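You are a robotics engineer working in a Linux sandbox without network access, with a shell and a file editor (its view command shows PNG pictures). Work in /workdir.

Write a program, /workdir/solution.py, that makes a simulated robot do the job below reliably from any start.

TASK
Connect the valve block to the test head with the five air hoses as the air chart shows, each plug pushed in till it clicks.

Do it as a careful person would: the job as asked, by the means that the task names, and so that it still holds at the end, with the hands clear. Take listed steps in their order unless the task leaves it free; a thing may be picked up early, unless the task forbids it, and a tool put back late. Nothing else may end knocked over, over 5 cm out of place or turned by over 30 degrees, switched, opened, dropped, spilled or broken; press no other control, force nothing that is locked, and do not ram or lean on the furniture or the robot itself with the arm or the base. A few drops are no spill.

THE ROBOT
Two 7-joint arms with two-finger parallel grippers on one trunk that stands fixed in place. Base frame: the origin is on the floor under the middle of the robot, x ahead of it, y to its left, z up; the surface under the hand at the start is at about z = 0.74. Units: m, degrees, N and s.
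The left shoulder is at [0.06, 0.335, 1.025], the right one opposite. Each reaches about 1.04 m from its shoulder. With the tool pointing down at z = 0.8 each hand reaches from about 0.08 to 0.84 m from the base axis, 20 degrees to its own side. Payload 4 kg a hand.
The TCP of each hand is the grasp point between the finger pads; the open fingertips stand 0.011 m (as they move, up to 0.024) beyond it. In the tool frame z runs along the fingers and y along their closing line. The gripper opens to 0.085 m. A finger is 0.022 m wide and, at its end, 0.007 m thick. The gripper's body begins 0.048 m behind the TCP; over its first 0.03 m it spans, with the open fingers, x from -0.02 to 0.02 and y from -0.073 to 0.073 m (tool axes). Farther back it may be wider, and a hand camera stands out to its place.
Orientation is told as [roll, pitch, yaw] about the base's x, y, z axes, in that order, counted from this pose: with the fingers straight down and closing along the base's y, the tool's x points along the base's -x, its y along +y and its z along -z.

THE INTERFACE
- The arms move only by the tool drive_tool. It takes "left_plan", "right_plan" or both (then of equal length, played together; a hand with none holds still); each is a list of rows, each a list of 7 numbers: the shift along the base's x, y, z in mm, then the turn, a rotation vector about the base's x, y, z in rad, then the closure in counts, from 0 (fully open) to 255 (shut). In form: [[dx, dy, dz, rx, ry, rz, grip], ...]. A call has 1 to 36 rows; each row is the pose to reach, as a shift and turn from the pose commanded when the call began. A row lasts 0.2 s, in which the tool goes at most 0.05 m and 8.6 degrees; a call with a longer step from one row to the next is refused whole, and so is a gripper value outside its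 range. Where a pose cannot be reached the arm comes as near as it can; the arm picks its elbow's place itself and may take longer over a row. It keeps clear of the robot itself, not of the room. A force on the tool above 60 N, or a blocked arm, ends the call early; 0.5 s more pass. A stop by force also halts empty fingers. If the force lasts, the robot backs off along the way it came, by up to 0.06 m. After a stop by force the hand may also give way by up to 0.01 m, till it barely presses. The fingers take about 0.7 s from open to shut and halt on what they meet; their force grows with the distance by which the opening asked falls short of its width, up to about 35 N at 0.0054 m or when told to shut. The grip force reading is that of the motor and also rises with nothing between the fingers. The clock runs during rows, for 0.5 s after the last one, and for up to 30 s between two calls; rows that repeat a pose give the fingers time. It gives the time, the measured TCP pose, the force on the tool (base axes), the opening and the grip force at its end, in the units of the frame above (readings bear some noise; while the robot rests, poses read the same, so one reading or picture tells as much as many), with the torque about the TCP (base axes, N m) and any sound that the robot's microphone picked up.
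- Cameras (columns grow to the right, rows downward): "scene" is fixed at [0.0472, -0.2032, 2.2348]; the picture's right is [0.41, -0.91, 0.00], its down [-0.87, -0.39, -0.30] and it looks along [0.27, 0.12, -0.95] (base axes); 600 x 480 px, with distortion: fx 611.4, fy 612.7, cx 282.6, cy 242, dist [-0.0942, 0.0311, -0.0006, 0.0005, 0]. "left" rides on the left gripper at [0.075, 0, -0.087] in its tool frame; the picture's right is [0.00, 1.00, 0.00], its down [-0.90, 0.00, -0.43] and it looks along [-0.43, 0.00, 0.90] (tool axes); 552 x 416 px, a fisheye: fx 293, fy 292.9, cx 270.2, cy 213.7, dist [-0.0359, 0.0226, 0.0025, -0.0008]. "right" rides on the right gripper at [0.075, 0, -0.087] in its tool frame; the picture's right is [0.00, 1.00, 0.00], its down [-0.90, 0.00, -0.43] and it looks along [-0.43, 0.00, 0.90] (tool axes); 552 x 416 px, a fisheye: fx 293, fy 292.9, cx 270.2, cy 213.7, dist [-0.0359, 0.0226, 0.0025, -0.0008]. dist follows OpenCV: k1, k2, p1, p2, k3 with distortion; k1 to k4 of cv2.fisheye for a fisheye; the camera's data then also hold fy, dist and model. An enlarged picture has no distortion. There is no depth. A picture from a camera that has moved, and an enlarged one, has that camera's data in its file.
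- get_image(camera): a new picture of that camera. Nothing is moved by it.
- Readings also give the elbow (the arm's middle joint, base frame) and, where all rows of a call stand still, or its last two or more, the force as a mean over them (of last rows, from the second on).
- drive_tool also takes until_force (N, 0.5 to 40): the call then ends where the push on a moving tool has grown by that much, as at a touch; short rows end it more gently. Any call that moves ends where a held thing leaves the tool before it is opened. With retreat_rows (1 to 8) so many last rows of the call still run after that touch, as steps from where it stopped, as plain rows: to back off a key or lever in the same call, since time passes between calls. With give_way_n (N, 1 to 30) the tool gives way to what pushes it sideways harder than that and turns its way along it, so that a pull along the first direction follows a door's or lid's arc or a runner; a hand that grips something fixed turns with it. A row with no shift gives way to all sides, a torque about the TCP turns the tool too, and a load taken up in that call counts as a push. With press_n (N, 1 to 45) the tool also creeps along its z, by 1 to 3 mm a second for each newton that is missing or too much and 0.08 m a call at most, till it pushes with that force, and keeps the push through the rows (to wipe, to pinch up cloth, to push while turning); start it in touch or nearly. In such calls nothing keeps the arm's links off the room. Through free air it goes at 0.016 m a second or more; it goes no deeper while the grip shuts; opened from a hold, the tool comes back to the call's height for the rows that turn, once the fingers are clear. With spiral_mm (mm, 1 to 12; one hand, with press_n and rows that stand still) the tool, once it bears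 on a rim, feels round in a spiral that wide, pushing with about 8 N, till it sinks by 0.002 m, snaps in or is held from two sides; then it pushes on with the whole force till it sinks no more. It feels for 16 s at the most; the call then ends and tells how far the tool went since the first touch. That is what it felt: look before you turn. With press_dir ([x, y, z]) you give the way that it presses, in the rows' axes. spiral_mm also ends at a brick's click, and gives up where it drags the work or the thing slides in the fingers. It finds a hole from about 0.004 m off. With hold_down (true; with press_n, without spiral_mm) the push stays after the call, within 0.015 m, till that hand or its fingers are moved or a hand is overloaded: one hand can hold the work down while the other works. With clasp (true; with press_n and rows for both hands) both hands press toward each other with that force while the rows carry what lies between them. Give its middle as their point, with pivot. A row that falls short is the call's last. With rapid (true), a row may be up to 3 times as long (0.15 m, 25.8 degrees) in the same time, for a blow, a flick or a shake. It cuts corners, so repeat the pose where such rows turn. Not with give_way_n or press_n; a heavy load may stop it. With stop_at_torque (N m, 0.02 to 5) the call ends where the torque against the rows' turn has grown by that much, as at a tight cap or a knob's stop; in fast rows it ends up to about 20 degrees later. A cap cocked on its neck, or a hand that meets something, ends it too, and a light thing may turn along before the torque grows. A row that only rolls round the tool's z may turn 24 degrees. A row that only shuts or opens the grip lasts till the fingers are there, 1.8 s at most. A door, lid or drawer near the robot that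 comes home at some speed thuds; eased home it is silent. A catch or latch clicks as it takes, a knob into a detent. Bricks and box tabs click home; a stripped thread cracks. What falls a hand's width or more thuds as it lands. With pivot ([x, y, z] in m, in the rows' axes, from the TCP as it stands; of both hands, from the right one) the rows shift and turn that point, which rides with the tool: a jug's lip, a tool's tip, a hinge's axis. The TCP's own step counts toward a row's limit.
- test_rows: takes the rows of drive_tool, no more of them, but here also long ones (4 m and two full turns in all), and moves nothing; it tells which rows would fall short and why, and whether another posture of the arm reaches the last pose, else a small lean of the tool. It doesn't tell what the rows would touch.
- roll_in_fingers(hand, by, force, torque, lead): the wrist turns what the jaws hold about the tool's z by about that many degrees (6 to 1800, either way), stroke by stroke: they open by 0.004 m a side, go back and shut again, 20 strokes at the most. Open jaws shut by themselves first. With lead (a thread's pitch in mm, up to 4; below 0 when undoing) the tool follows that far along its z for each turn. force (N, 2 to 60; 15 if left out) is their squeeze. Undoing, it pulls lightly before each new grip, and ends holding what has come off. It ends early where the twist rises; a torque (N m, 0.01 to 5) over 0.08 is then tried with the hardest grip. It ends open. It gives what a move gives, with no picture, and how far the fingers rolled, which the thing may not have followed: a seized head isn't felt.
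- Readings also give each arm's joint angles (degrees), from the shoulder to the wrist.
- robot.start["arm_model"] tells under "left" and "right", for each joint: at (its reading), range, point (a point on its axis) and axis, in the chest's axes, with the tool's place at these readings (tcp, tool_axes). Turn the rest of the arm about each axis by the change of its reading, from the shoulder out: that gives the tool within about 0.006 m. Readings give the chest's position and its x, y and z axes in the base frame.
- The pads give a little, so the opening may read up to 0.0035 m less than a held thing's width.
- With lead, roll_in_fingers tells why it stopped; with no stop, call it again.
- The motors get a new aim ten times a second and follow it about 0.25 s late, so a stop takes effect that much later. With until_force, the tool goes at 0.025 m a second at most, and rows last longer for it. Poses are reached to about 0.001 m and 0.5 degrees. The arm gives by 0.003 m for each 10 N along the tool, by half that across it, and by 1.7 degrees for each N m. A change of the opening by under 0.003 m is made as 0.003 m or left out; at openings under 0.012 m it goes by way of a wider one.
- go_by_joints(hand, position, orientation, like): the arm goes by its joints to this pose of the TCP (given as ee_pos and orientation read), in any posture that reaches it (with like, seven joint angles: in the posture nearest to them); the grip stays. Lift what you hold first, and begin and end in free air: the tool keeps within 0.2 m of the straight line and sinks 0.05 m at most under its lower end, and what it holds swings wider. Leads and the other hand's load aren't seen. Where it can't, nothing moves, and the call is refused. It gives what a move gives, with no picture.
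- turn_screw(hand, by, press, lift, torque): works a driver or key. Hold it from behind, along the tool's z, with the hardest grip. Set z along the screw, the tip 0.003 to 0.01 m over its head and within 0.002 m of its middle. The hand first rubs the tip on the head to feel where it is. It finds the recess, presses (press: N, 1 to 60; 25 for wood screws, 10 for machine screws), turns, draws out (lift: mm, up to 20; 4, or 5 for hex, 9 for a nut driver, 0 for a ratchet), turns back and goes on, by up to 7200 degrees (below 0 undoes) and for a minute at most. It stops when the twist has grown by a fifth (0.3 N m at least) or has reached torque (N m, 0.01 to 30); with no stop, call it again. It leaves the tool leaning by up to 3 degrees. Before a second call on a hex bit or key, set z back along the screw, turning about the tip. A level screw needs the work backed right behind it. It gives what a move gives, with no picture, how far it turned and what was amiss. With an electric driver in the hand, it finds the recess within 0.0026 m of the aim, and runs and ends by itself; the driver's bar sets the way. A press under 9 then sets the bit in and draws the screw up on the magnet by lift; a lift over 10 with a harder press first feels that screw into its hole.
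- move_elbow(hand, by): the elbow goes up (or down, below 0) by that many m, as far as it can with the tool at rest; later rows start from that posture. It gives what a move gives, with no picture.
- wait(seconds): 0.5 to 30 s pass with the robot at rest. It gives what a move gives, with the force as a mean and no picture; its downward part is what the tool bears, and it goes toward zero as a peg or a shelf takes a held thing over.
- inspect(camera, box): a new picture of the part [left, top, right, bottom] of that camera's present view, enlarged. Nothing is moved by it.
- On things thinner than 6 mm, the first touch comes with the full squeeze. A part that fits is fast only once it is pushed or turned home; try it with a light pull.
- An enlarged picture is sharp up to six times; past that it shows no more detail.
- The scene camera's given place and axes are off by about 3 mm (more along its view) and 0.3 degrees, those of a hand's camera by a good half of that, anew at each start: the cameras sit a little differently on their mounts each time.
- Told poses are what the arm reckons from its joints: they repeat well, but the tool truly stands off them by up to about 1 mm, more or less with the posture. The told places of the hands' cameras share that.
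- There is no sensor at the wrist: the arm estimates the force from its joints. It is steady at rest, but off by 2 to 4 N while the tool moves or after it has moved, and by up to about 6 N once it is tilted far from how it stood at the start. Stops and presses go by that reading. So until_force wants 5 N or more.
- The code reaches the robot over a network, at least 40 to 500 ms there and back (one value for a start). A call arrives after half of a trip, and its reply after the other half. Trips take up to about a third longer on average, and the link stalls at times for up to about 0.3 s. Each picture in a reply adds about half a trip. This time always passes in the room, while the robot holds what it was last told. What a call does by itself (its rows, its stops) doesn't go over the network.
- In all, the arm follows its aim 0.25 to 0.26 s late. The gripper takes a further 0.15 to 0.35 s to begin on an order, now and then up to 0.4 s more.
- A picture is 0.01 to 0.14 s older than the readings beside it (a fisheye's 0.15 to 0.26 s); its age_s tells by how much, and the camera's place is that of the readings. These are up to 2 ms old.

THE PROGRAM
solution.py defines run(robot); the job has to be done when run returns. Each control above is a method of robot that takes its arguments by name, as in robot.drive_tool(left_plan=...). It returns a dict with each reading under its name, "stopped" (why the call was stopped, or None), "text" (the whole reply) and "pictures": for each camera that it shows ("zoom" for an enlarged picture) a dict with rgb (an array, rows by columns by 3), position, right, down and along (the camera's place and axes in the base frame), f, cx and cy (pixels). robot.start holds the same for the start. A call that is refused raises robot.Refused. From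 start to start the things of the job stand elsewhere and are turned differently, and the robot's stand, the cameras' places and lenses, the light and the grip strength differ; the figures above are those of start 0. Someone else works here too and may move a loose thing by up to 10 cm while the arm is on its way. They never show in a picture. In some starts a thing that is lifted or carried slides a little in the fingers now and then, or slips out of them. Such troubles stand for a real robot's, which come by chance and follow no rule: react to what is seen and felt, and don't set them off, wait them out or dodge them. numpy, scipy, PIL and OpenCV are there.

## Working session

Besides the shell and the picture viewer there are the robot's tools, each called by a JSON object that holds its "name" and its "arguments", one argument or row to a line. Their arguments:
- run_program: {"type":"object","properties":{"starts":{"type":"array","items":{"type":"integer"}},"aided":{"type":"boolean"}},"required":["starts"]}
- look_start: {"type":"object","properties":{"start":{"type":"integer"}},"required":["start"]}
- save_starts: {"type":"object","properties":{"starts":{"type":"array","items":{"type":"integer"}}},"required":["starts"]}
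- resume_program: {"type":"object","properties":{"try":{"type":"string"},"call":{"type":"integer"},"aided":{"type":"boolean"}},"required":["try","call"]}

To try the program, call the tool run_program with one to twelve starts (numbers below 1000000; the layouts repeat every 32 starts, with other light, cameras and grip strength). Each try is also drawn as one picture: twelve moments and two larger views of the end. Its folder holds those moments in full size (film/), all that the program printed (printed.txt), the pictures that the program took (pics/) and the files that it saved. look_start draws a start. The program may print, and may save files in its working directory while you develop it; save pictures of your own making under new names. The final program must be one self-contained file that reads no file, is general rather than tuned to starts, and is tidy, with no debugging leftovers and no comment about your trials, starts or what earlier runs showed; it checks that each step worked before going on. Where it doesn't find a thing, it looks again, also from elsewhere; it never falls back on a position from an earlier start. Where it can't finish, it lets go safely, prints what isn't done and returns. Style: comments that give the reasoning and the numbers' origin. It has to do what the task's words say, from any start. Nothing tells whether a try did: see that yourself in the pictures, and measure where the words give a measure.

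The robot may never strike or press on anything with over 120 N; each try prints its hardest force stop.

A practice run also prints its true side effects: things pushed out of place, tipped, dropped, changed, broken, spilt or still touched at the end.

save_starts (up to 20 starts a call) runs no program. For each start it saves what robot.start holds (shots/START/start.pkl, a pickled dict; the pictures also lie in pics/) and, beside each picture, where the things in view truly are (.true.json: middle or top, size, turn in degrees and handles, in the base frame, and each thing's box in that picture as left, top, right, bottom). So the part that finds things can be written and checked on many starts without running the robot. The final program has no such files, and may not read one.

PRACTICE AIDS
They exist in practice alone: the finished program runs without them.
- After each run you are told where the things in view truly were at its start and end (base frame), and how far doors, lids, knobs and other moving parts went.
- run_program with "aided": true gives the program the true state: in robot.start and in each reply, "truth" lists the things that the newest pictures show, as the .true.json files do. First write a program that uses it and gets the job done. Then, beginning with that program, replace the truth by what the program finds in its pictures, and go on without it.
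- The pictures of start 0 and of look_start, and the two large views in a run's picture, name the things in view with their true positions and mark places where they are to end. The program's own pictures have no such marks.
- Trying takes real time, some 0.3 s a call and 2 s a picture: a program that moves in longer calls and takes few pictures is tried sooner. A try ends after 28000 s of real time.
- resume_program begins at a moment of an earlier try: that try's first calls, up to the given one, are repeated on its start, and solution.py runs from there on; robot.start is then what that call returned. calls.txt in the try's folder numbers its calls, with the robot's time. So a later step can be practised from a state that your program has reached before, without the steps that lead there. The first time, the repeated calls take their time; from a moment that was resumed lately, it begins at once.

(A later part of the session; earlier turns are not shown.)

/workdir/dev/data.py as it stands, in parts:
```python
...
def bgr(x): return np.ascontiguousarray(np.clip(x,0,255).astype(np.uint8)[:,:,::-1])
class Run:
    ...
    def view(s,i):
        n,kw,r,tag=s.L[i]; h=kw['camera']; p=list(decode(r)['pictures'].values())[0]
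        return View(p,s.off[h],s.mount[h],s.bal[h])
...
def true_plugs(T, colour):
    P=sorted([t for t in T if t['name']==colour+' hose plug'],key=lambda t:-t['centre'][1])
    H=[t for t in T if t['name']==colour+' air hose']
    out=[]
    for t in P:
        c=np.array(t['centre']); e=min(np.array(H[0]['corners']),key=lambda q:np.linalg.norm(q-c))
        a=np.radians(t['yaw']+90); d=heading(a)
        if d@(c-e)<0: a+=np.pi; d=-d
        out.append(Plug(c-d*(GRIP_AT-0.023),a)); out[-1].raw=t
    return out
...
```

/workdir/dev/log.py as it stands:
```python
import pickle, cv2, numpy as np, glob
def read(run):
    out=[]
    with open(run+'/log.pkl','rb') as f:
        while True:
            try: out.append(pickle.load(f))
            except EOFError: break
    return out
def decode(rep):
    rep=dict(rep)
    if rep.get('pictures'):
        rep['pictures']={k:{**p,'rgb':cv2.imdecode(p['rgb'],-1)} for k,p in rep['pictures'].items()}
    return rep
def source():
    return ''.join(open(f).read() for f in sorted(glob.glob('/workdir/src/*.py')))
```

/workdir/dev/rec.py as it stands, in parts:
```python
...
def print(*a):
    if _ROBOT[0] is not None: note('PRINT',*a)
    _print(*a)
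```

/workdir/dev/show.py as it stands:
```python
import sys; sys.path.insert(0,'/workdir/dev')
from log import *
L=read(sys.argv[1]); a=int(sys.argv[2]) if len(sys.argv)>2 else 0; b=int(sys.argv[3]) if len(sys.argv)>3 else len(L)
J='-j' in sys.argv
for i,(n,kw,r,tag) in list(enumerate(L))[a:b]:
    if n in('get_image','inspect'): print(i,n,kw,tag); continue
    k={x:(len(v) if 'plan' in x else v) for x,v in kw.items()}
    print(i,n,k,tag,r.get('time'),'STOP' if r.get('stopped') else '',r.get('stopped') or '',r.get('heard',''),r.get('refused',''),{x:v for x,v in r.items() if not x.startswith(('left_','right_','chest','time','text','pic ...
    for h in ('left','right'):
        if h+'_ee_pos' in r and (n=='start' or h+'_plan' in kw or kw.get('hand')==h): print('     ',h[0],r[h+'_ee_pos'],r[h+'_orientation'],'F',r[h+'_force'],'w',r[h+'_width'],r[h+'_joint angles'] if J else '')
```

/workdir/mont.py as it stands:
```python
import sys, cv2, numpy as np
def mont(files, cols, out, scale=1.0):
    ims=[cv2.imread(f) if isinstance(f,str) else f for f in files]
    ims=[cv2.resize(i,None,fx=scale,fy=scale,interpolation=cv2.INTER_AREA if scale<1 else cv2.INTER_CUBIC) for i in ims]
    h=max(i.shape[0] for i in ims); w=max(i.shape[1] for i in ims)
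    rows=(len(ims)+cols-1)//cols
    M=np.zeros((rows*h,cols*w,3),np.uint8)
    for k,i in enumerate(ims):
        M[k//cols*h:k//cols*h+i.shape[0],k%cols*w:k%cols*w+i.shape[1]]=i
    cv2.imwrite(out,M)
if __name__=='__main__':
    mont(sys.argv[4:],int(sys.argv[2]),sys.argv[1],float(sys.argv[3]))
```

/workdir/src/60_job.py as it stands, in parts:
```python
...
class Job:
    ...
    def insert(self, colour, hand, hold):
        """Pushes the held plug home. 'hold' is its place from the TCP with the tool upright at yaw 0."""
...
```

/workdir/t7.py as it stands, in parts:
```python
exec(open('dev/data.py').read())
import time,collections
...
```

```bash
cd /workdir && python3 dev/show.py runs/011_start0 18 46 | cut -c1-330; python3 dev/show.py runs/011_start0 108 128 | cut -c1-330; python3 dev/show.py runs/011_start0 170 180 | cut -c1-330
```

```text
18 get_image {'camera': 'right'} 
19 drive_tool {'left_plan': 17, 'right_plan': 17}  22.0     {"left joints allow a turn about the tool's z of": [220.0, -230.0], "right joints allow a turn about the tool's z of": [360.0, -140.0]}
      l [0.2724, 0.2283, 0.8891] [0.1, -0.1, 97.6] F [0.5, 1.0, 0.3] w 0.0851 
      r [0.3497, -0.466, 0.89] [0.0, -0.2, -82.9] F [1.8, -1.1, -0.9] w 0.0851 
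20 inspect {'camera': 'left', 'box': [209, 32, 329, 152]} 
21 inspect {'camera': 'right', 'box': [208, 34, 328, 154]} 
22 drive_tool {'left_plan': 11, 'right_plan': 11}  25.2     {"left joints allow a turn about the tool's z of": [210.0, -300.0], "right joints allow a turn about the tool's z of": [360.0, -140.0]}
      l [0.2819, 0.1573, 0.7849] [0.0, 0.1, 96.0] F [0.0, 0.7, 1.7] w 0.0236 
      r [0.3407, -0.3903, 0.7854] [0.3, 0.3, -83.8] F [0.4, 0.3, 0.0] w 0.0239 
23 drive_tool {'left_plan': 5, 'until_force': 10}  26.7     {"left joints allow a turn about the tool's z of": [210.0, -300.0]}
      l [0.283, 0.156, 0.7652] [0.0, 0.1, 96.0] F [0.3, 1.2, -1.3] w 0.0236 
24 drive_tool {'right_plan': 6, 'until_force': 10}  28.5     {"right joints allow a turn about the tool's z of": [360.0, -150.0]}
      r [0.3403, -0.3885, 0.7656] [-0.1, 0.1, -83.9] F [1.3, -1.0, 0.2] w 0.0236 
25 drive_tool {'left_plan': 2, 'right_plan': 2}  30.0     {"left joints allow a turn about the tool's z of": [210.0, -300.0], "right joints allow a turn about the tool's z of": [360.0, -150.0]}
      l [0.283, 0.1559, 0.7652] [0.0, 0.1, 96.0] F [0.5, 0.9, -1.4] w 0.0156 
      r [0.3406, -0.3888, 0.7652] [-0.1, 0.1, -83.9] F [0.2, -0.2, 0.2] w 0.016 
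26 drive_tool {'left_plan': 20, 'right_plan': 20}  34.7     {"left joints allow a turn about the tool's z of": [80.0, -360.0], "right joints allow a turn about the tool's z of": [360.0, -80.0]}
      l [0.4546, 0.0818, 0.8645] [0.2, -0.1, -0.4] F [0.4, 2.3, 0.7] w 0.016 
      r [0.4536, -0.1094, 0.8651] [0.0, -0.2, -0.2] F [1.1, -1.0, -1.8] w 0.016 
27 drive_tool {'left_plan': 5}  36.2     {"left joints allow a turn about the tool's z of": [80.0, -360.0]}
      l [0.4763, 0.0804, 0.8096] [-0.5, 0.2, 0.1] F [0.7, 0.7, -0.5] w 0.016 
28 inspect {'camera': 'left', 'box': [194, 204, 344, 354]} 
29 drive_tool {'left_plan': 4}  37.9     {"left joints allow a turn about the tool's z of": [70.0, -360.0]}
      l [0.4934, 0.0811, 0.8102] [0.2, -0.1, -0.4] F [1.2, 0.9, 0.4] w 0.016 
30 drive_tool {'left_plan': 3, 'press_n': 25, 'press_dir': [0.9999951503377584, -0.003114370074993777, 0.0], 'spiral_mm': 5, 'pivot': [0.033530290939858425, -0.0001726275911546198, -0.017548513469206686]}  42.3 STOP stopped in row 3 (left hand): it sank and bears again, or is held from two sides; the commanded pose is now the me
      l [0.5038, 0.0809, 0.808] [0.4, 1.7, -0.8] F [0.6, 0.4, 0.0] w 0.016 
31 drive_tool {'left_plan': 4}  43.6     {"left joints allow a turn about the tool's z of": [70.0, -360.0]}
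      l [0.4846, 0.0808, 0.8079] [0.4, 1.6, -0.8] F [0.8, 1.1, -0.9] w 0.0156 
32 drive_tool {'left_plan': 3}  44.8     {"left joints allow a turn about the tool's z of": [80.0, -360.0]}
      l [0.4761, 0.0814, 0.8093] [-0.1, 0.2, -0.4] F [0.9, 0.2, -0.9] w 0.0156 
33 inspect {'camera': 'left', 'box': [194, 204, 344, 354]} 
34 drive_tool {'left_plan': 4}  46.4     {"left joints allow a turn about the tool's z of": [70.0, -360.0]}
      l [0.4928, 0.0809, 0.8088] [0.2, -0.3, 0.1] F [0.3, 1.1, 1.1] w 0.0156 
35 drive_tool {'left_plan': 3, 'press_n': 25, 'press_dir': [0.9999951503377584, -0.003114370074993777, 0.0], 'spiral_mm': 6, 'pivot': [0.03359157201994297, 0.00012008881098273471, -0.017431362645592835]}  50.8 STOP stopped in row 3 (left hand): it sank and bears again, or is held from two sides; the commanded pose is now the mea
      l [0.5034, 0.0804, 0.8073] [0.4, 1.5, -0.3] F [-0.4, 1.3, -0.4] w 0.0156 
36 drive_tool {'left_plan': 4}  52.1     {"left joints allow a turn about the tool's z of": [70.0, -360.0]}
      l [0.484, 0.0806, 0.8071] [0.4, 1.4, -0.4] F [1.4, 0.6, -0.5] w 0.016 
37 drive_tool {'left_plan': 3}  53.2     {"left joints allow a turn about the tool's z of": [80.0, -360.0]}
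      l [0.4754, 0.0814, 0.8089] [-0.1, 0.1, 0.1] F [1.7, 0.5, 0.1] w 0.016 
38 inspect {'camera': 'left', 'box': [194, 204, 344, 354]} 
39 drive_tool {'left_plan': 4}  54.8     {"left joints allow a turn about the tool's z of": [70.0, -360.0]}
      l [0.4938, 0.0806, 0.8096] [0.1, -0.3, -0.4] F [-0.1, 0.7, -0.5] w 0.016 
40 drive_tool {'left_plan': 3, 'press_n': 25, 'press_dir': [0.9999951503377584, -0.003114370074993777, 0.0], 'spiral_mm': 7, 'pivot': [0.03359112680144784, -0.0002037831668622414, -0.017431443095901864]}  62.2 STOP stopped in row 3 (left hand): it sank and bears again, or is held from two sides; the commanded pose is now the mea
      l [0.5047, 0.0807, 0.8079] [0.1, 2.3, -0.9] F [0.5, 0.3, -0.4] w 0.0156 
41 drive_tool {'left_plan': 4}  63.5     {"left joints allow a turn about the tool's z of": [70.0, -360.0]}
      l [0.4856, 0.0813, 0.8076] [0.1, 2.2, -0.9] F [1.5, 1.5, 0.1] w 0.0156 
42 drive_tool {'left_plan': 22, 'right_plan': 22}  68.5     {"left joints allow a turn about the tool's z of": [210.0, -300.0], "right joints allow a turn about the tool's z of": [360.0, -140.0]}
      l [0.2823, 0.1554, 0.7693] [0.2, 0.1, 95.9] F [0.4, -0.4, 1.0] w 0.016 
      r [0.3407, -0.3884, 0.7688] [-0.2, 0.0, -83.9] F [-0.2, 0.4, -0.3] w 0.016 
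43 drive_tool {'left_plan': 2, 'right_plan': 2}  69.8     {"left joints allow a turn about the tool's z of": [210.0, -300.0], "right joints allow a turn about the tool's z of": [360.0, -140.0]}
      l [0.2824, 0.1554, 0.7694] [0.2, 0.1, 95.9] F [0.5, 0.2, 1.2] w 0.0243 
      r [0.3407, -0.3884, 0.7697] [-0.3, 0.0, -83.9] F [0.4, 0.5, 0.1] w 0.0243 
44 drive_tool {'left_plan': 5, 'right_plan': 5}  71.4     {"left joints allow a turn about the tool's z of": [220.0, -230.0], "right joints allow a turn about the tool's z of": [290.0, -160.0]}
      l [0.2822, 0.1553, 0.89] [0.1, 0.1, 95.9] F [1.4, 0.2, 0.1] w 0.0243 
      r [0.3399, -0.3883, 0.8898] [-0.1, 0.1, -83.9] F [0.0, 0.0, -0.5] w 0.0243 
45 drive_tool {'left_plan': 14, 'right_plan': 14}  74.8     {"left joints allow a turn about the tool's z of": [90.0, -330.0], "right joints allow a turn about the tool's z of": [340.0, -80.0]}
      l [0.3796, 0.18, 1.0393] [0.0, -0.1, 0.0] F [0.3, 1.8, 0.5] w 0.0847 
      r [0.38, -0.2799, 1.0395] [0.0, -0.2, -0.1] F [0.6, 0.0, -0.5] w 0.0847 
108 drive_tool {'left_plan': 5}  190.4     {"left joints allow a turn about the tool's z of": [80.0, -360.0]}
      l [0.4766, 0.0092, 0.8091] [0.0, -0.1, -0.4] F [1.3, 0.0, 1.6] w 0.016 
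109 inspect {'camera': 'left', 'box': [194, 204, 344, 354]} 
110 drive_tool {'left_plan': 3}  191.8     {"left joints allow a turn about the tool's z of": [80.0, -360.0]}
      l [0.4932, 0.0087, 0.8092] [0.0, -0.1, 0.1] F [-0.2, 0.4, 0.9] w 0.016 
111 drive_tool {'left_plan': 3, 'press_n': 25, 'press_dir': [0.9999951503377584, -0.003114370074993777, 0.0], 'spiral_mm': 5, 'pivot': [0.033530453572985, 5.8521740876053016e-05, -0.017448620889928313]}  195.5 STOP stopped in row 3 (left hand): it sank and bears again, or is held from two sides; the commanded pose is now the mea
      l [0.5102, 0.0088, 0.8082] [-0.1, 1.7, -0.7] F [0.4, 1.3, 1.0] w 0.0156 
112 drive_tool {'right_plan': 5}  197.1     {"right joints allow a turn about the tool's z of": [360.0, -70.0]}
      r [0.4754, -0.1807, 0.8089] [-0.1, 0.2, 0.1] F [1.1, 0.6, -1.1] w 0.016 
113 inspect {'camera': 'right', 'box': [192, 204, 342, 354]} 
114 drive_tool {'right_plan': 4}  198.6     {"right joints allow a turn about the tool's z of": [360.0, -70.0]}
      r [0.4924, -0.1808, 0.8101] [0.1, -0.3, 0.1] F [0.7, 0.2, -1.1] w 0.016 
115 drive_tool {'right_plan': 3, 'press_n': 25, 'press_dir': [0.9999954776684502, 0.0030074312374603653, 0.0], 'spiral_mm': 5, 'pivot': [0.03358983524370783, 8.875833093147109e-05, -0.017089222961997705]}  205.6 STOP stopped in row 3 (right hand): it sank and bears again, or is held from two sides; the commanded pose is now the 
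      r [0.5046, -0.1805, 0.8077] [-0.1, 1.4, 0.5] F [1.5, -0.4, -0.4] w 0.0156 
116 drive_tool {'right_plan': 3}  206.8     {"right joints allow a turn about the tool's z of": [360.0, -70.0]}
      r [0.4843, -0.1805, 0.8072] [-0.1, 1.3, 0.5] F [-0.3, -1.7, -0.9] w 0.0156 
117 drive_tool {'right_plan': 3}  207.9     {"right joints allow a turn about the tool's z of": [360.0, -70.0]}
      r [0.4755, -0.1806, 0.8097] [-0.2, 0.2, 0.0] F [0.9, 0.1, 0.9] w 0.0156 
118 inspect {'camera': 'right', 'box': [192, 204, 342, 354]} 
119 drive_tool {'right_plan': 4}  209.4     {"right joints allow a turn about the tool's z of": [360.0, -70.0]}
      r [0.4924, -0.1804, 0.809] [0.0, -0.2, 0.0] F [1.5, -0.9, -0.7] w 0.0156 
120 drive_tool {'right_plan': 3, 'press_n': 25, 'press_dir': [0.9999954776684502, 0.0030074312374603653, 0.0], 'spiral_mm': 6, 'pivot': [0.03356006162172221, 0.0, -0.017147848702733063]}  214.1 STOP stopped in row 3 (right hand): it sank and bears again, or is held from two sides; the commanded pose is now the measured one   {"r
      r [0.5044, -0.1808, 0.8077] [0.2, 1.9, 1.0] F [1.5, 1.2, 0.2] w 0.0156 
121 drive_tool {'right_plan': 3}  215.3     {"right joints allow a turn about the tool's z of": [360.0, -70.0]}
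      r [0.4845, -0.1815, 0.8072] [0.2, 1.8, 1.0] F [0.8, 0.8, -0.2] w 0.0156 
122 drive_tool {'right_plan': 3}  216.4     {"right joints allow a turn about the tool's z of": [360.0, -70.0]}
      r [0.4757, -0.1805, 0.8101] [0.1, 0.0, 0.1] F [1.7, -0.6, -1.1] w 0.0156 
123 inspect {'camera': 'right', 'box': [192, 204, 342, 354]} 
124 drive_tool {'right_plan': 3}  217.8     {"right joints allow a turn about the tool's z of": [360.0, -70.0]}
      r [0.4927, -0.1806, 0.809] [0.1, 0.0, 0.1] F [0.9, -0.1, -1.4] w 0.0156 
125 drive_tool {'right_plan': 3, 'press_n': 25, 'press_dir': [0.9999954776684502, 0.0030074312374603653, 0.0], 'spiral_mm': 7, 'pivot': [0.033499896384783935, 8.860135785071106e-05, -0.01726486441283984]}  221.7 STOP stopped in row 3 (right hand): it sank and bears again, or is held from two sides; the commanded pose is now the 
      r [0.5042, -0.1804, 0.8077] [-0.5, 1.6, 0.6] F [0.9, 0.1, -2.0] w 0.0156 
126 drive_tool {'right_plan': 3}  222.8     {"right joints allow a turn about the tool's z of": [360.0, -70.0]}
      r [0.4842, -0.1808, 0.807] [-0.5, 1.5, 0.6] F [1.1, 0.3, -0.9] w 0.0156 
127 drive_tool {'left_plan': 2}  224.2     {"left joints allow a turn about the tool's z of": [70.0, -360.0]}
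      l [0.5101, 0.0088, 0.8082] [-0.1, 1.7, -0.7] F [0.3, 1.8, 0.8] w 0.0243 
170 drive_tool {'left_plan': 16, 'right_plan': 16}  304.4     {"left joints allow a turn about the tool's z of": [160.0, -320.0], "right joints allow a turn about the tool's z of": [340.0, -100.0]}
      l [0.4378, 0.2663, 0.8895] [0.1, 0.0, 90.4] F [2.0, 0.9, -0.6] w 0.0851 
      r [0.569, -0.4154, 0.89] [-0.1, -0.1, -67.4] F [2.2, 0.4, -1.3] w 0.0851 
171 inspect {'camera': 'left', 'box': [209, 32, 329, 152]} 
172 inspect {'camera': 'right', 'box': [208, 34, 328, 154]} 
173 drive_tool {'left_plan': 11, 'right_plan': 11}  307.6     {"left joints allow a turn about the tool's z of": [170.0, -310.0], "right joints allow a turn about the tool's z of": [340.0, -110.0]}
      l [0.4369, 0.1908, 0.7855] [0.0, 0.1, 91.4] F [0.3, 1.5, 0.6] w 0.0239 
      r [0.5394, -0.3438, 0.7854] [0.1, 0.1, -67.1] F [1.1, 0.0, -0.9] w 0.0239 
174 drive_tool {'left_plan': 6, 'until_force': 10}  309.4     {"left joints allow a turn about the tool's z of": [170.0, -310.0]}
      l [0.4363, 0.191, 0.7652] [0.0, 0.1, 91.4] F [1.8, 0.7, 0.6] w 0.0239 
175 drive_tool {'right_plan': 5, 'until_force': 10}  310.9     {"right joints allow a turn about the tool's z of": [340.0, -110.0]}
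      r [0.5387, -0.3437, 0.7652] [0.0, 0.1, -67.1] F [0.9, -0.4, -0.2] w 0.0239 
176 drive_tool {'left_plan': 2, 'right_plan': 2}  312.3     {"left joints allow a turn about the tool's z of": [170.0, -310.0], "right joints allow a turn about the tool's z of": [340.0, -110.0]}
      l [0.4365, 0.1909, 0.7653] [0.0, 0.1, 91.4] F [1.7, 0.6, 0.6] w 0.016 
      r [0.5387, -0.3437, 0.7652] [0.0, 0.1, -67.6] F [1.0, 0.0, -0.1] w 0.0163 
177 drive_tool {'left_plan': 18, 'right_plan': 18}  314.8 STOP stopped in row 10 (right hand): the held thing left the tool; the commanded pose is now the measured one thud  {"left joints allow a turn about the tool's z of": [130.0, -340.0], "right joints allow a turn about the tool's z of": [360.0, -100.0]}
      l [0.4341, 0.1453, 0.8615] [0.0, -0.3, 48.8] F [1.2, 0.6, 1.4] w 0.016 
      r [0.441, -0.3115, 0.8625] [0.0, -0.3, -35.7] F [0.1, -0.4, -1.6] w 0.0 
178 drive_tool {'right_plan': 2}  316.2     {"right joints allow a turn about the tool's z of": [360.0, -100.0]}
      r [0.4412, -0.3114, 0.8625] [0.0, -0.3, -35.7] F [0.3, -0.5, -1.6] w 0.0239 
179 drive_tool {'right_plan': 2}  317.1     {"right joints allow a turn about the tool's z of": [360.0, -100.0]}
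      r [0.4409, -0.3112, 0.8903] [0.0, -0.4, -35.7] F [1.3, 0.0, -1.3] w 0.0239 
```

View /workdir/runs/011_start0/film.png

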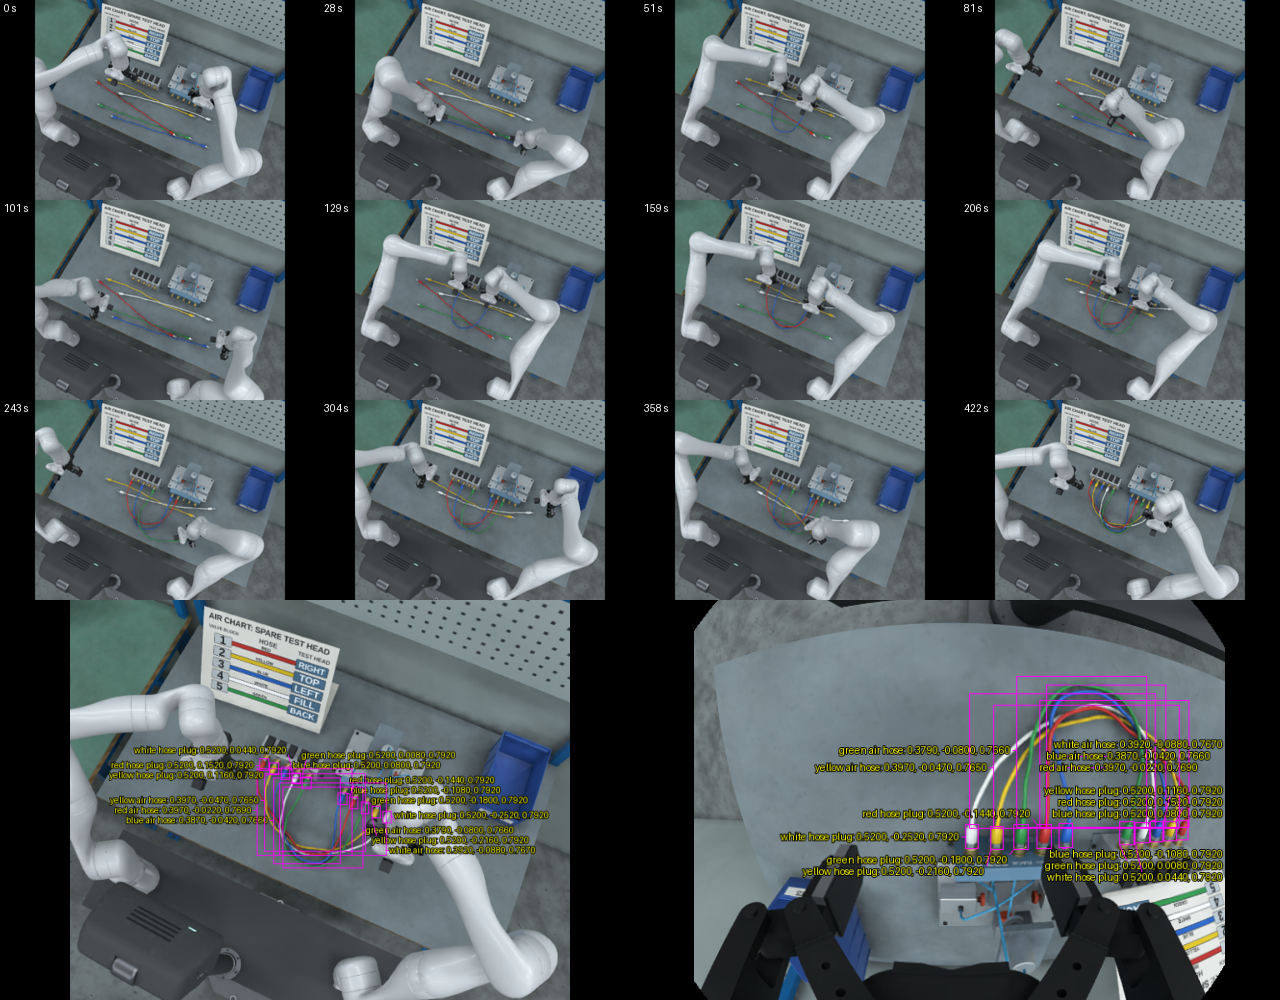

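```bash
cd /workdir && cat > t10.py <<'E'
exec(open('dev/data.py').read())
R=Run(sys.argv[1])
import re
notes=[l for l in open(sys.argv[1]+'/notes.txt') if ' hold ' in l]
ims=[]
for l in notes:
    i=int(re.match(r'\[(\d+)\]',l).group(1)); c,h=l.split()[2:4]
    v=R.view(i); T=R.L[i][2].get('truth',[])
    P=[t for t in T if t['name']==c+' hose plug']
    P=sorted(P,key=lambda t:np.linalg.norm(np.array(t['centre'])-v.tcp))[:1]
    print(l.strip())
    for t in P: print('    tcp',v.tcp,'centre-tcp',1000*(np.array(t['centre'])-v.tcp),{k:x for k,x in t.items() if k not in('name','centre','box')})
    ims.append(bgr(v.rgb))
    cv2.putText(ims[-1],f'{i} {c} {h}',(5,20),0,0.7,(255,255,0),2)
    cv2.imwrite('view/h%03d.png'%i,ims[-1])
print(ims[0].shape)
E
python3 t10.py runs/011_start0; python3 -c "
import sys; sys.path.insert(0,'dev')
from log import *
L=read('runs/011_start0')
for i in (30,35,40,69,73,115): print(L[i][2]['text'][:700]); print()
"
```

```text
[28] hold blue left [  0.    0.  -17.6] [-4.2  0.3 -9. ] -8.982 0.6
    tcp [0.4764 0.0805 0.8098] centre-tcp [ 11.6407  -0.495  -16.7941] {'size': [0.018, 0.016, 0.046], 'yaw': 90.0, 'tilt': 94, 'foot_top_z': [0.783, 0.803]}
[33] hold blue left [  0.    0.  -17.6] [-4.2  0.5 -9.2] -8.58 0.5667
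    tcp [0.4762 0.0817 0.8093] centre-tcp [ 10.7871  -0.7111 -16.2686] {'size': [0.018, 0.016, 0.046], 'yaw': 90.0, 'tilt': 95, 'foot_top_z': [0.783, 0.802]}
[38] hold blue left [  0.    0.  -17.6] [-4.1  0.4 -9.1] -8.782 0.5444
    tcp [0.4756 0.0816 0.8089] centre-tcp [ 11.3868  -0.627  -16.9391] {'size': [0.018, 0.016, 0.046], 'yaw': 90.0, 'tilt': 95, 'foot_top_z': [0.782, 0.802]}
[67] hold blue left [  0.    0.  -17.1] [-4.1  0.6 -9.4] -9.684 0.6222
    tcp [0.4766 0.0807 0.8085] centre-tcp [ 10.3837  -0.6853 -16.5305] {'size': [0.018, 0.016, 0.046], 'yaw': 90.0, 'tilt': 90, 'foot_top_z': [0.783, 0.801]}
[71] hold blue right [  0.    0.  -17.6] [-4.9  0.3 -9.1] -9.172 0.6
    tcp [ 0.4749 -0.1088  0.8101] centre-tcp [ 11.083    0.8328 -17.1425] {'size': [0.018, 0.016, 0.046], 'yaw': 90.0, 'tilt': 90, 'foot_top_z': [0.784, 0.801]}
[88] hold red left [  0.    0.  -17.8] [ -4.5   0.3 -11.5] -5.541 0.6154
    tcp [0.4766 0.1534 0.8093] centre-tcp [  9.4218  -0.4387 -17.3091] {'size': [0.018, 0.016, 0.046], 'yaw': 90.0, 'tilt': 92, 'foot_top_z': [0.783, 0.801]}
[92] hold red right [  0.    0.  -17.5] [-5.   0.4 -9.8] -6.756 0.6
    tcp [ 0.475  -0.1446  0.8099] centre-tcp [ 11.0446   0.5916 -16.9344] {'size': [0.018, 0.016, 0.046], 'yaw': 90.0, 'tilt': 92, 'foot_top_z': [0.784, 0.802]}
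[109] hold green left [  0.    0.  -17.5] [-4.5  0.3 -9.4] -6.624 0.6
    tcp [0.4767 0.0093 0.8094] centre-tcp [ 10.2625  -0.2772 -16.4068] {'size': [0.018, 0.016, 0.046], 'yaw': 90.0, 'tilt': 93, 'foot_top_z': [0.784, 0.802]}
[113] hold green right [  0.    0.  -17.3] [-4.7  0.3 -8.6] -7.487 0.6111
    tcp [ 0.4755 -0.1807  0.8091] centre-tcp [ 11.4962   0.6604 -17.1452] {'size': [0.018, 0.016, 0.046], 'yaw': 90.0, 'tilt': 93, 'foot_top_z': [0.783, 0.802]}
[118] hold green right [  0.    0.  -17.3] [-4.8  0.3 -9.5] -6.558 0.6111
    tcp [ 0.4754 -0.1806  0.8094] centre-tcp [ 11.5936   0.5944 -16.362 ] {'size': [0.018, 0.016, 0.046], 'yaw': 90.0, 'tilt': 94, 'foot_top_z': [0.783, 0.803]}
[123] hold green right [  0.    0.  -17.3] [-5.1 -0.  -8.9] -6.812 0.6111
    tcp [ 0.4755 -0.1808  0.8101] centre-tcp [ 11.4551   0.7696 -17.0531] {'size': [0.018, 0.016, 0.046], 'yaw': 90.0, 'tilt': 95, 'foot_top_z': [0.784, 0.803]}
[142] hold green right [  0.    0.  -17.2] [-4.7  0.2 -8.9] -8.113 0.6111
    tcp [ 0.4754 -0.1811  0.8093] centre-tcp [ 10.5782   0.0527 -16.3344] {'size': [0.018, 0.016, 0.046], 'yaw': 90.0, 'tilt': 91, 'foot_top_z': [0.783, 0.803]}
[205] hold yellow left [  0.    0.  -17.9] [-4.6  0.2 -9.7] -8.433 0.5889
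    tcp [0.4758 0.1177 0.8093] centre-tcp [ 10.2327  -0.7018 -17.3284] {'size': [0.018, 0.016, 0.046], 'yaw': 90.0, 'tilt': 90, 'foot_top_z': [0.784, 0.8]}
[209] hold yellow right [  0.    0.  -16.9] [-5.5  0.2 -9.9] -5.539 0.5889
    tcp [ 0.4754 -0.2169  0.8088] centre-tcp [  9.5857   0.882  -16.8261] {'size': [0.018, 0.016, 0.046], 'yaw': 90.0, 'tilt': 93, 'foot_top_z': [0.783, 0.801]}
[226] hold white left [  0.    0.  -17.4] [-7.2  0.4 -6.1] 66.65 0.8125
    tcp [0.4762 0.0453 0.8098] centre-tcp [  9.839   -0.3135 -16.7663] {'size': [0.018, 0.016, 0.046], 'yaw': -90.0, 'tilt': 91, 'foot_top_z': [0.783, 0.804]}
[230] hold white right [  0.   0. -17.] [ -5.2   0.  -31.2] -36.16 0.2188
    tcp [ 0.4754 -0.2523  0.8091] centre-tcp [ 10.6398   0.3342 -16.1253] {'size': [0.018, 0.016, 0.046], 'yaw': -90.0, 'tilt': 93, 'foot_top_z': [0.783, 0.804]}
(552, 552, 3)
time: 42.3
left_ee_pos: [0.5038, 0.0809, 0.808]
left_orientation: [0.4, 1.7, -0.8]
left_force: [0.6, 0.4, 0.0]
left_mean force: [-9.18, 1.71, 0.85]
left_ft_torque: [-0.18, 0.07, 0.12]
left_width: 0.016
left_finger_force: 34.6
left_joint angles: [2.0, 54.3, -49.6, 88.5, 44.5, 60.4, 117.3]
left_elbow: [0.399, 0.3259, 1.2738]
right_ee_pos: [0.4536, -0.1094, 0.8651]
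right_orientation: [0.0, -0.2, 0.0]
right_force: [1.1, -0.6, -0.7]
right_mean force: [0.94, -0.52, -1.4]
right_ft_torque: [-0.14, 0.25, -0.01]
right_width: 0.016
right_finger_force: 34.7
right_joint angles: [-6.5, 46.6, -60.4, 99.6, 45.9, 62.0, 110.4]
right_elbow: [0.359, -0.373, 1.3179]
left joints allow a turn about the tool's z of

time: 50.8
left_ee_pos: [0.5034, 0.0804, 0.8073]
left_orientation: [0.4, 1.5, -0.3]
left_force: [-0.4, 1.3, -0.4]
left_mean force: [-9.24, 2.07, 0.57]
left_ft_torque: [-0.22, -0.08, 0.08]
left_width: 0.0156
left_finger_force: 34.9
left_joint angles: [2.2, 54.1, -49.1, 88.8, 44.3, 59.8, 116.8]
left_elbow: [0.398, 0.3251, 1.2761]
right_ee_pos: [0.4536, -0.1093, 0.8651]
right_orientation: [0.0, -0.2, 0.0]
right_force: [0.9, -0.6, -1.4]
right_mean force: [0.84, -0.76, -0.91]
right_ft_torque: [-0.1, 0.2, -0.04]
right_width: 0.016
right_finger_force: 34.7
right_joint angles: [-6.5, 46.6, -60.4, 99.6, 45.9, 62.0, 110.4]
right_elbow: [0.359, -0.373, 1.3179]
left joints allow a turn about the tool's 

time: 62.2
left_ee_pos: [0.5047, 0.0807, 0.8079]
left_orientation: [0.1, 2.3, -0.9]
left_force: [0.5, 0.3, -0.4]
left_mean force: [-10.8, 0.89, -0.1]
left_ft_torque: [-0.08, 0.18, 0.06]
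left_width: 0.0156
left_finger_force: 34.7
left_joint angles: [1.9, 54.4, -49.2, 87.9, 43.4, 60.6, 118.6]
left_elbow: [0.4001, 0.3259, 1.273]
right_ee_pos: [0.4537, -0.1094, 0.8651]
right_orientation: [0.0, -0.2, 0.0]
right_force: [1.1, -0.8, -0.9]
right_mean force: [1.78, -0.06, -1.2]
right_ft_torque: [-0.1, 0.24, -0.07]
right_width: 0.016
right_finger_force: 35.3
right_joint angles: [-6.5, 46.6, -60.4, 99.6, 45.9, 62.0, 110.4]
right_elbow: [0.359, -0.373, 1.3179]
left joints allow a turn about the tool's z 

time: 121.1
left_ee_pos: [0.5098, 0.0806, 0.809]
left_orientation: [0.1, 1.2, -0.5]
left_force: [-0.3, 0.8, 0.8]
left_mean force: [-8.42, 1.44, 0.64]
left_ft_torque: [-0.14, -0.11, 0.07]
left_width: 0.016
left_finger_force: 34.6
left_joint angles: [-2.4, 60.0, -60.9, 87.8, 54.6, 66.9, 110.9]
left_elbow: [0.4209, 0.3542, 1.24]
right_ee_pos: [0.4536, -0.1088, 0.8647]
right_orientation: [0.1, 0.1, 0.0]
right_force: [0.7, -0.6, -1.0]
right_mean force: [0.5, -0.55, -0.92]
right_ft_torque: [-0.07, 0.14, -0.06]
right_width: 0.016
right_finger_force: 35.1
right_joint angles: [-5.6, 45.6, -58.1, 99.4, 43.8, 60.8, 112.2]
right_elbow: [0.3538, -0.367, 1.3231]
left joints allow a turn about the tool's z

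time: 128.5
left_ee_pos: [0.5098, 0.0806, 0.809]
left_orientation: [0.2, 1.2, -0.6]
left_force: [0.3, 1.1, 0.6]
left_mean force: [0.5, 0.83, -0.02]
left_ft_torque: [-0.12, -0.12, 0.05]
left_width: 0.016
left_finger_force: 34.7
left_joint angles: [-2.4, 60.0, -60.9, 87.8, 54.6, 66.9, 111.0]
left_elbow: [0.4209, 0.3542, 1.24]
right_ee_pos: [0.5096, -0.1081, 0.8097]
right_orientation: [-0.4, 1.4, 0.5]
right_force: [0.3, 0.1, -2.3]
right_mean force: [-7.88, -0.49, 1.42]
right_ft_torque: [-0.24, 0.26, -0.05]
right_width: 0.016
right_finger_force: 34.6
right_joint angles: [-2.9, 54.8, -52.8, 90.4, 47.4, 61.1, 117.3]
right_elbow: [0.4001, -0.3551, 1.271]
right joints allow a turn about the tool's z

time: 205.6
left_ee_pos: [0.5101, 0.0088, 0.8082]
left_orientation: [-0.1, 1.7, -0.7]
left_force: [0.9, 1.9, 1.1]
left_mean force: [1.21, 1.57, 0.63]
left_ft_torque: [-0.22, -0.12, 0.09]
left_width: 0.0156
left_finger_force: 34.7
left_joint angles: [6.8, 63.4, -61.0, 78.5, 54.4, 70.8, 108.9]
left_elbow: [0.432, 0.2939, 1.2182]
right_ee_pos: [0.5046, -0.1805, 0.8077]
right_orientation: [-0.1, 1.4, 0.5]
right_force: [1.5, -0.4, -0.4]
right_mean force: [-7.59, -0.57, -0.32]
right_ft_torque: [-0.17, 0.3, -0.13]
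right_width: 0.0156
right_finger_force: 34.5
right_joint angles: [-16.4, 57.7, -62.8, 97.4, 56.1, 63.9, 116.0]
right_elbow: [0.3961, -0.438, 1.2539]
right joints allow a turn about the to
```

```bash
cd /workdir && python3 mont.py view/m.png 3 0.8 view/h028.png view/h067.png view/h092.png view/h113.png view/h205.png view/h226.png
```

```text
(no output)
```

View /workdir/view/m.png

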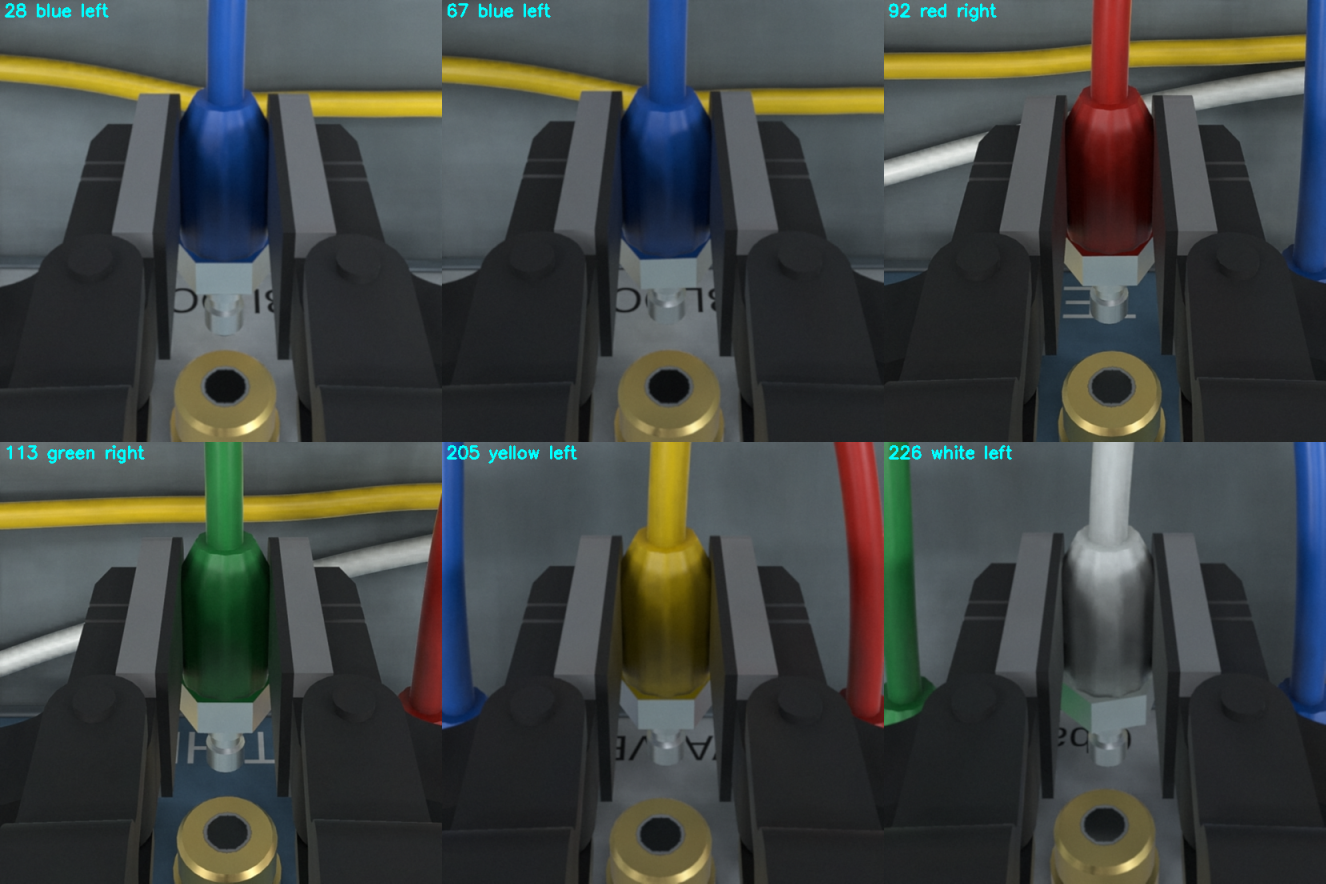

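```bash
cd /workdir && cat > solution.py <<'E'
import numpy as np
def run(robot):
    r=robot.start
    hand='left' if r['left_ee_pos'][0]<0.506 and r['left_ee_pos'][2]<0.82 else 'right'
    def show(r,tag): print(tag,r[hand+'_ee_pos'],r[hand+'_orientation'],r.get(hand+'_mean force'),r[hand+'_force'],r.get('heard'),r['stopped'],r['time'])
    show(r,'start')
    for a in (3,3,-9):
        rows=[[0,0,0,0,np.radians(a)*k/3,0,255] for k in (1,2,3,3,3,3)]
        r=robot.drive_tool(**{hand+'_plan':rows},press_n=25,press_dir=[1,0,0],pivot=[0.028,0,-0.0175])
        show(r,a)
        t=robot.get_image(camera=hand).get('truth',[])
        print([(x['name'],x['centre'],x['tilt']) for x in t if 'plug' in x['name'] and np.linalg.norm(np.array(x['centre'])-r[hand+'_ee_pos'])<0.03])
        if r.get('heard'): break
E
```

```text
(no output)
```

{"name": "resume_program", "arguments": {
  "try": "runs/011_start0",
  "call": 30,
  "aided": true
}}

```text
start 0: the program ran to its end; ended at 44 s after 2 calls; force stops 0; side effects: ah blue a is still touched; ah blue b is still touched; picture: runs/012_start0/film.png
truly, at the start (base frame, m): blue air hose middle [0.312, -0.117, 0.744]; blue hose plug middle [0.282, 0.167, 0.748], turned -174.0 degrees; blue hose plug middle [0.343, -0.4, 0.748], turned 6.0 degrees; red air hose middle [0.388, 0.078, 0.744]; red hose plug middle [0.441, 0.358, 0.748], turned 169.0 degrees; red hose plug middle [0.334, -0.202, 0.749], turned -11.0 degrees; green air hose middle [0.332, -0.01, 0.744]; green hose plug middle [0.313, 0.274, 0.748], turned -176.0 degrees; green hose plug middle [0.351, -0.294, 0.748], turned 4.0 degrees; yellow air hose middle [0.487, 0.019, 0.744]; yellow hose plug middle [0.484, 0.303, 0.748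], turned -173.0 degrees; yellow hose plug middle [0.483, -0.265, 0.748], turned 1.0 degrees; white air hose middle [0.479, -0.084, 0.746]; white hose plug middle [0.431, 0.197, 0.749], turned 15.0 degrees; white hose plug middle [0.503, -0.367, 0.749], turned 178.0 degrees; air chart middle [0.78, 0.261, 0.873], turned -86.0 degrees
truly, at the end (base frame, m): blue air hose middle [0.357, -0.007, 0.781]; blue hose plug middle [0.52, 0.08, 0.792], turned 90.0 degrees; blue hose plug middle [0.465, -0.109, 0.849], turned 90.0 degrees; red air hose middle [0.388, 0.078, 0.744]; red hose plug middle [0.44, 0.358, 0.748], turned 169.0 degrees; red hose plug middle [0.332, -0.201, 0.748], turned -13.0 degrees; green air hose middle [0.332, -0.01, 0.744]; green hose plug middle [0.313, 0.274, 0.748], turned -177.0 degrees; green hose plug middle [0.351, -0.294, 0.748], turned 4.0 degrees; yellow air hose middle [0.487, 0.019, 0.744]; yellow hose plug middle [0.484, 0.303, 0.748], turned -173.0 degrees; yellow hose plug middle [0.483, -0.265, 0.748], turned 1.0 degrees; white air hose middle [0.479, -0.084, 0.746]; white hose plug middle [0.431, 0.197, 0.749], turned 15.0 degrees; white hose plug middle [0.503, -0.367, 0.749], turned 178.0 degrees; air chart middle [0.78, 0.261, 0.873], turned -86.0 degrees
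start [0.5038, 0.0806, 0.8077] [0.4, 1.7, -0.8] [-9.18, 1.71, 0.85] [0.6, 0.4, 0.0] None stopped in row 3 (left hand): it sank and bears again, or is held from two sides; the commanded pose is now the measured one 42.3
3 [0.5107, 0.0803, 0.8091] [1.0, 6.0, -0.9] [-20.86, 5.5, 6.46] [-24.5, 7.1, 8.4] snap None 44.0
[('blue hose plug', [0.52, 0.08, 0.792], 90)]
```

```bash
cd /workdir && python3 mont.py view/m.png 2 0.9 runs/011_start0/map_{018,047,149,169,185,216}.png
```

```text
(no output)
```

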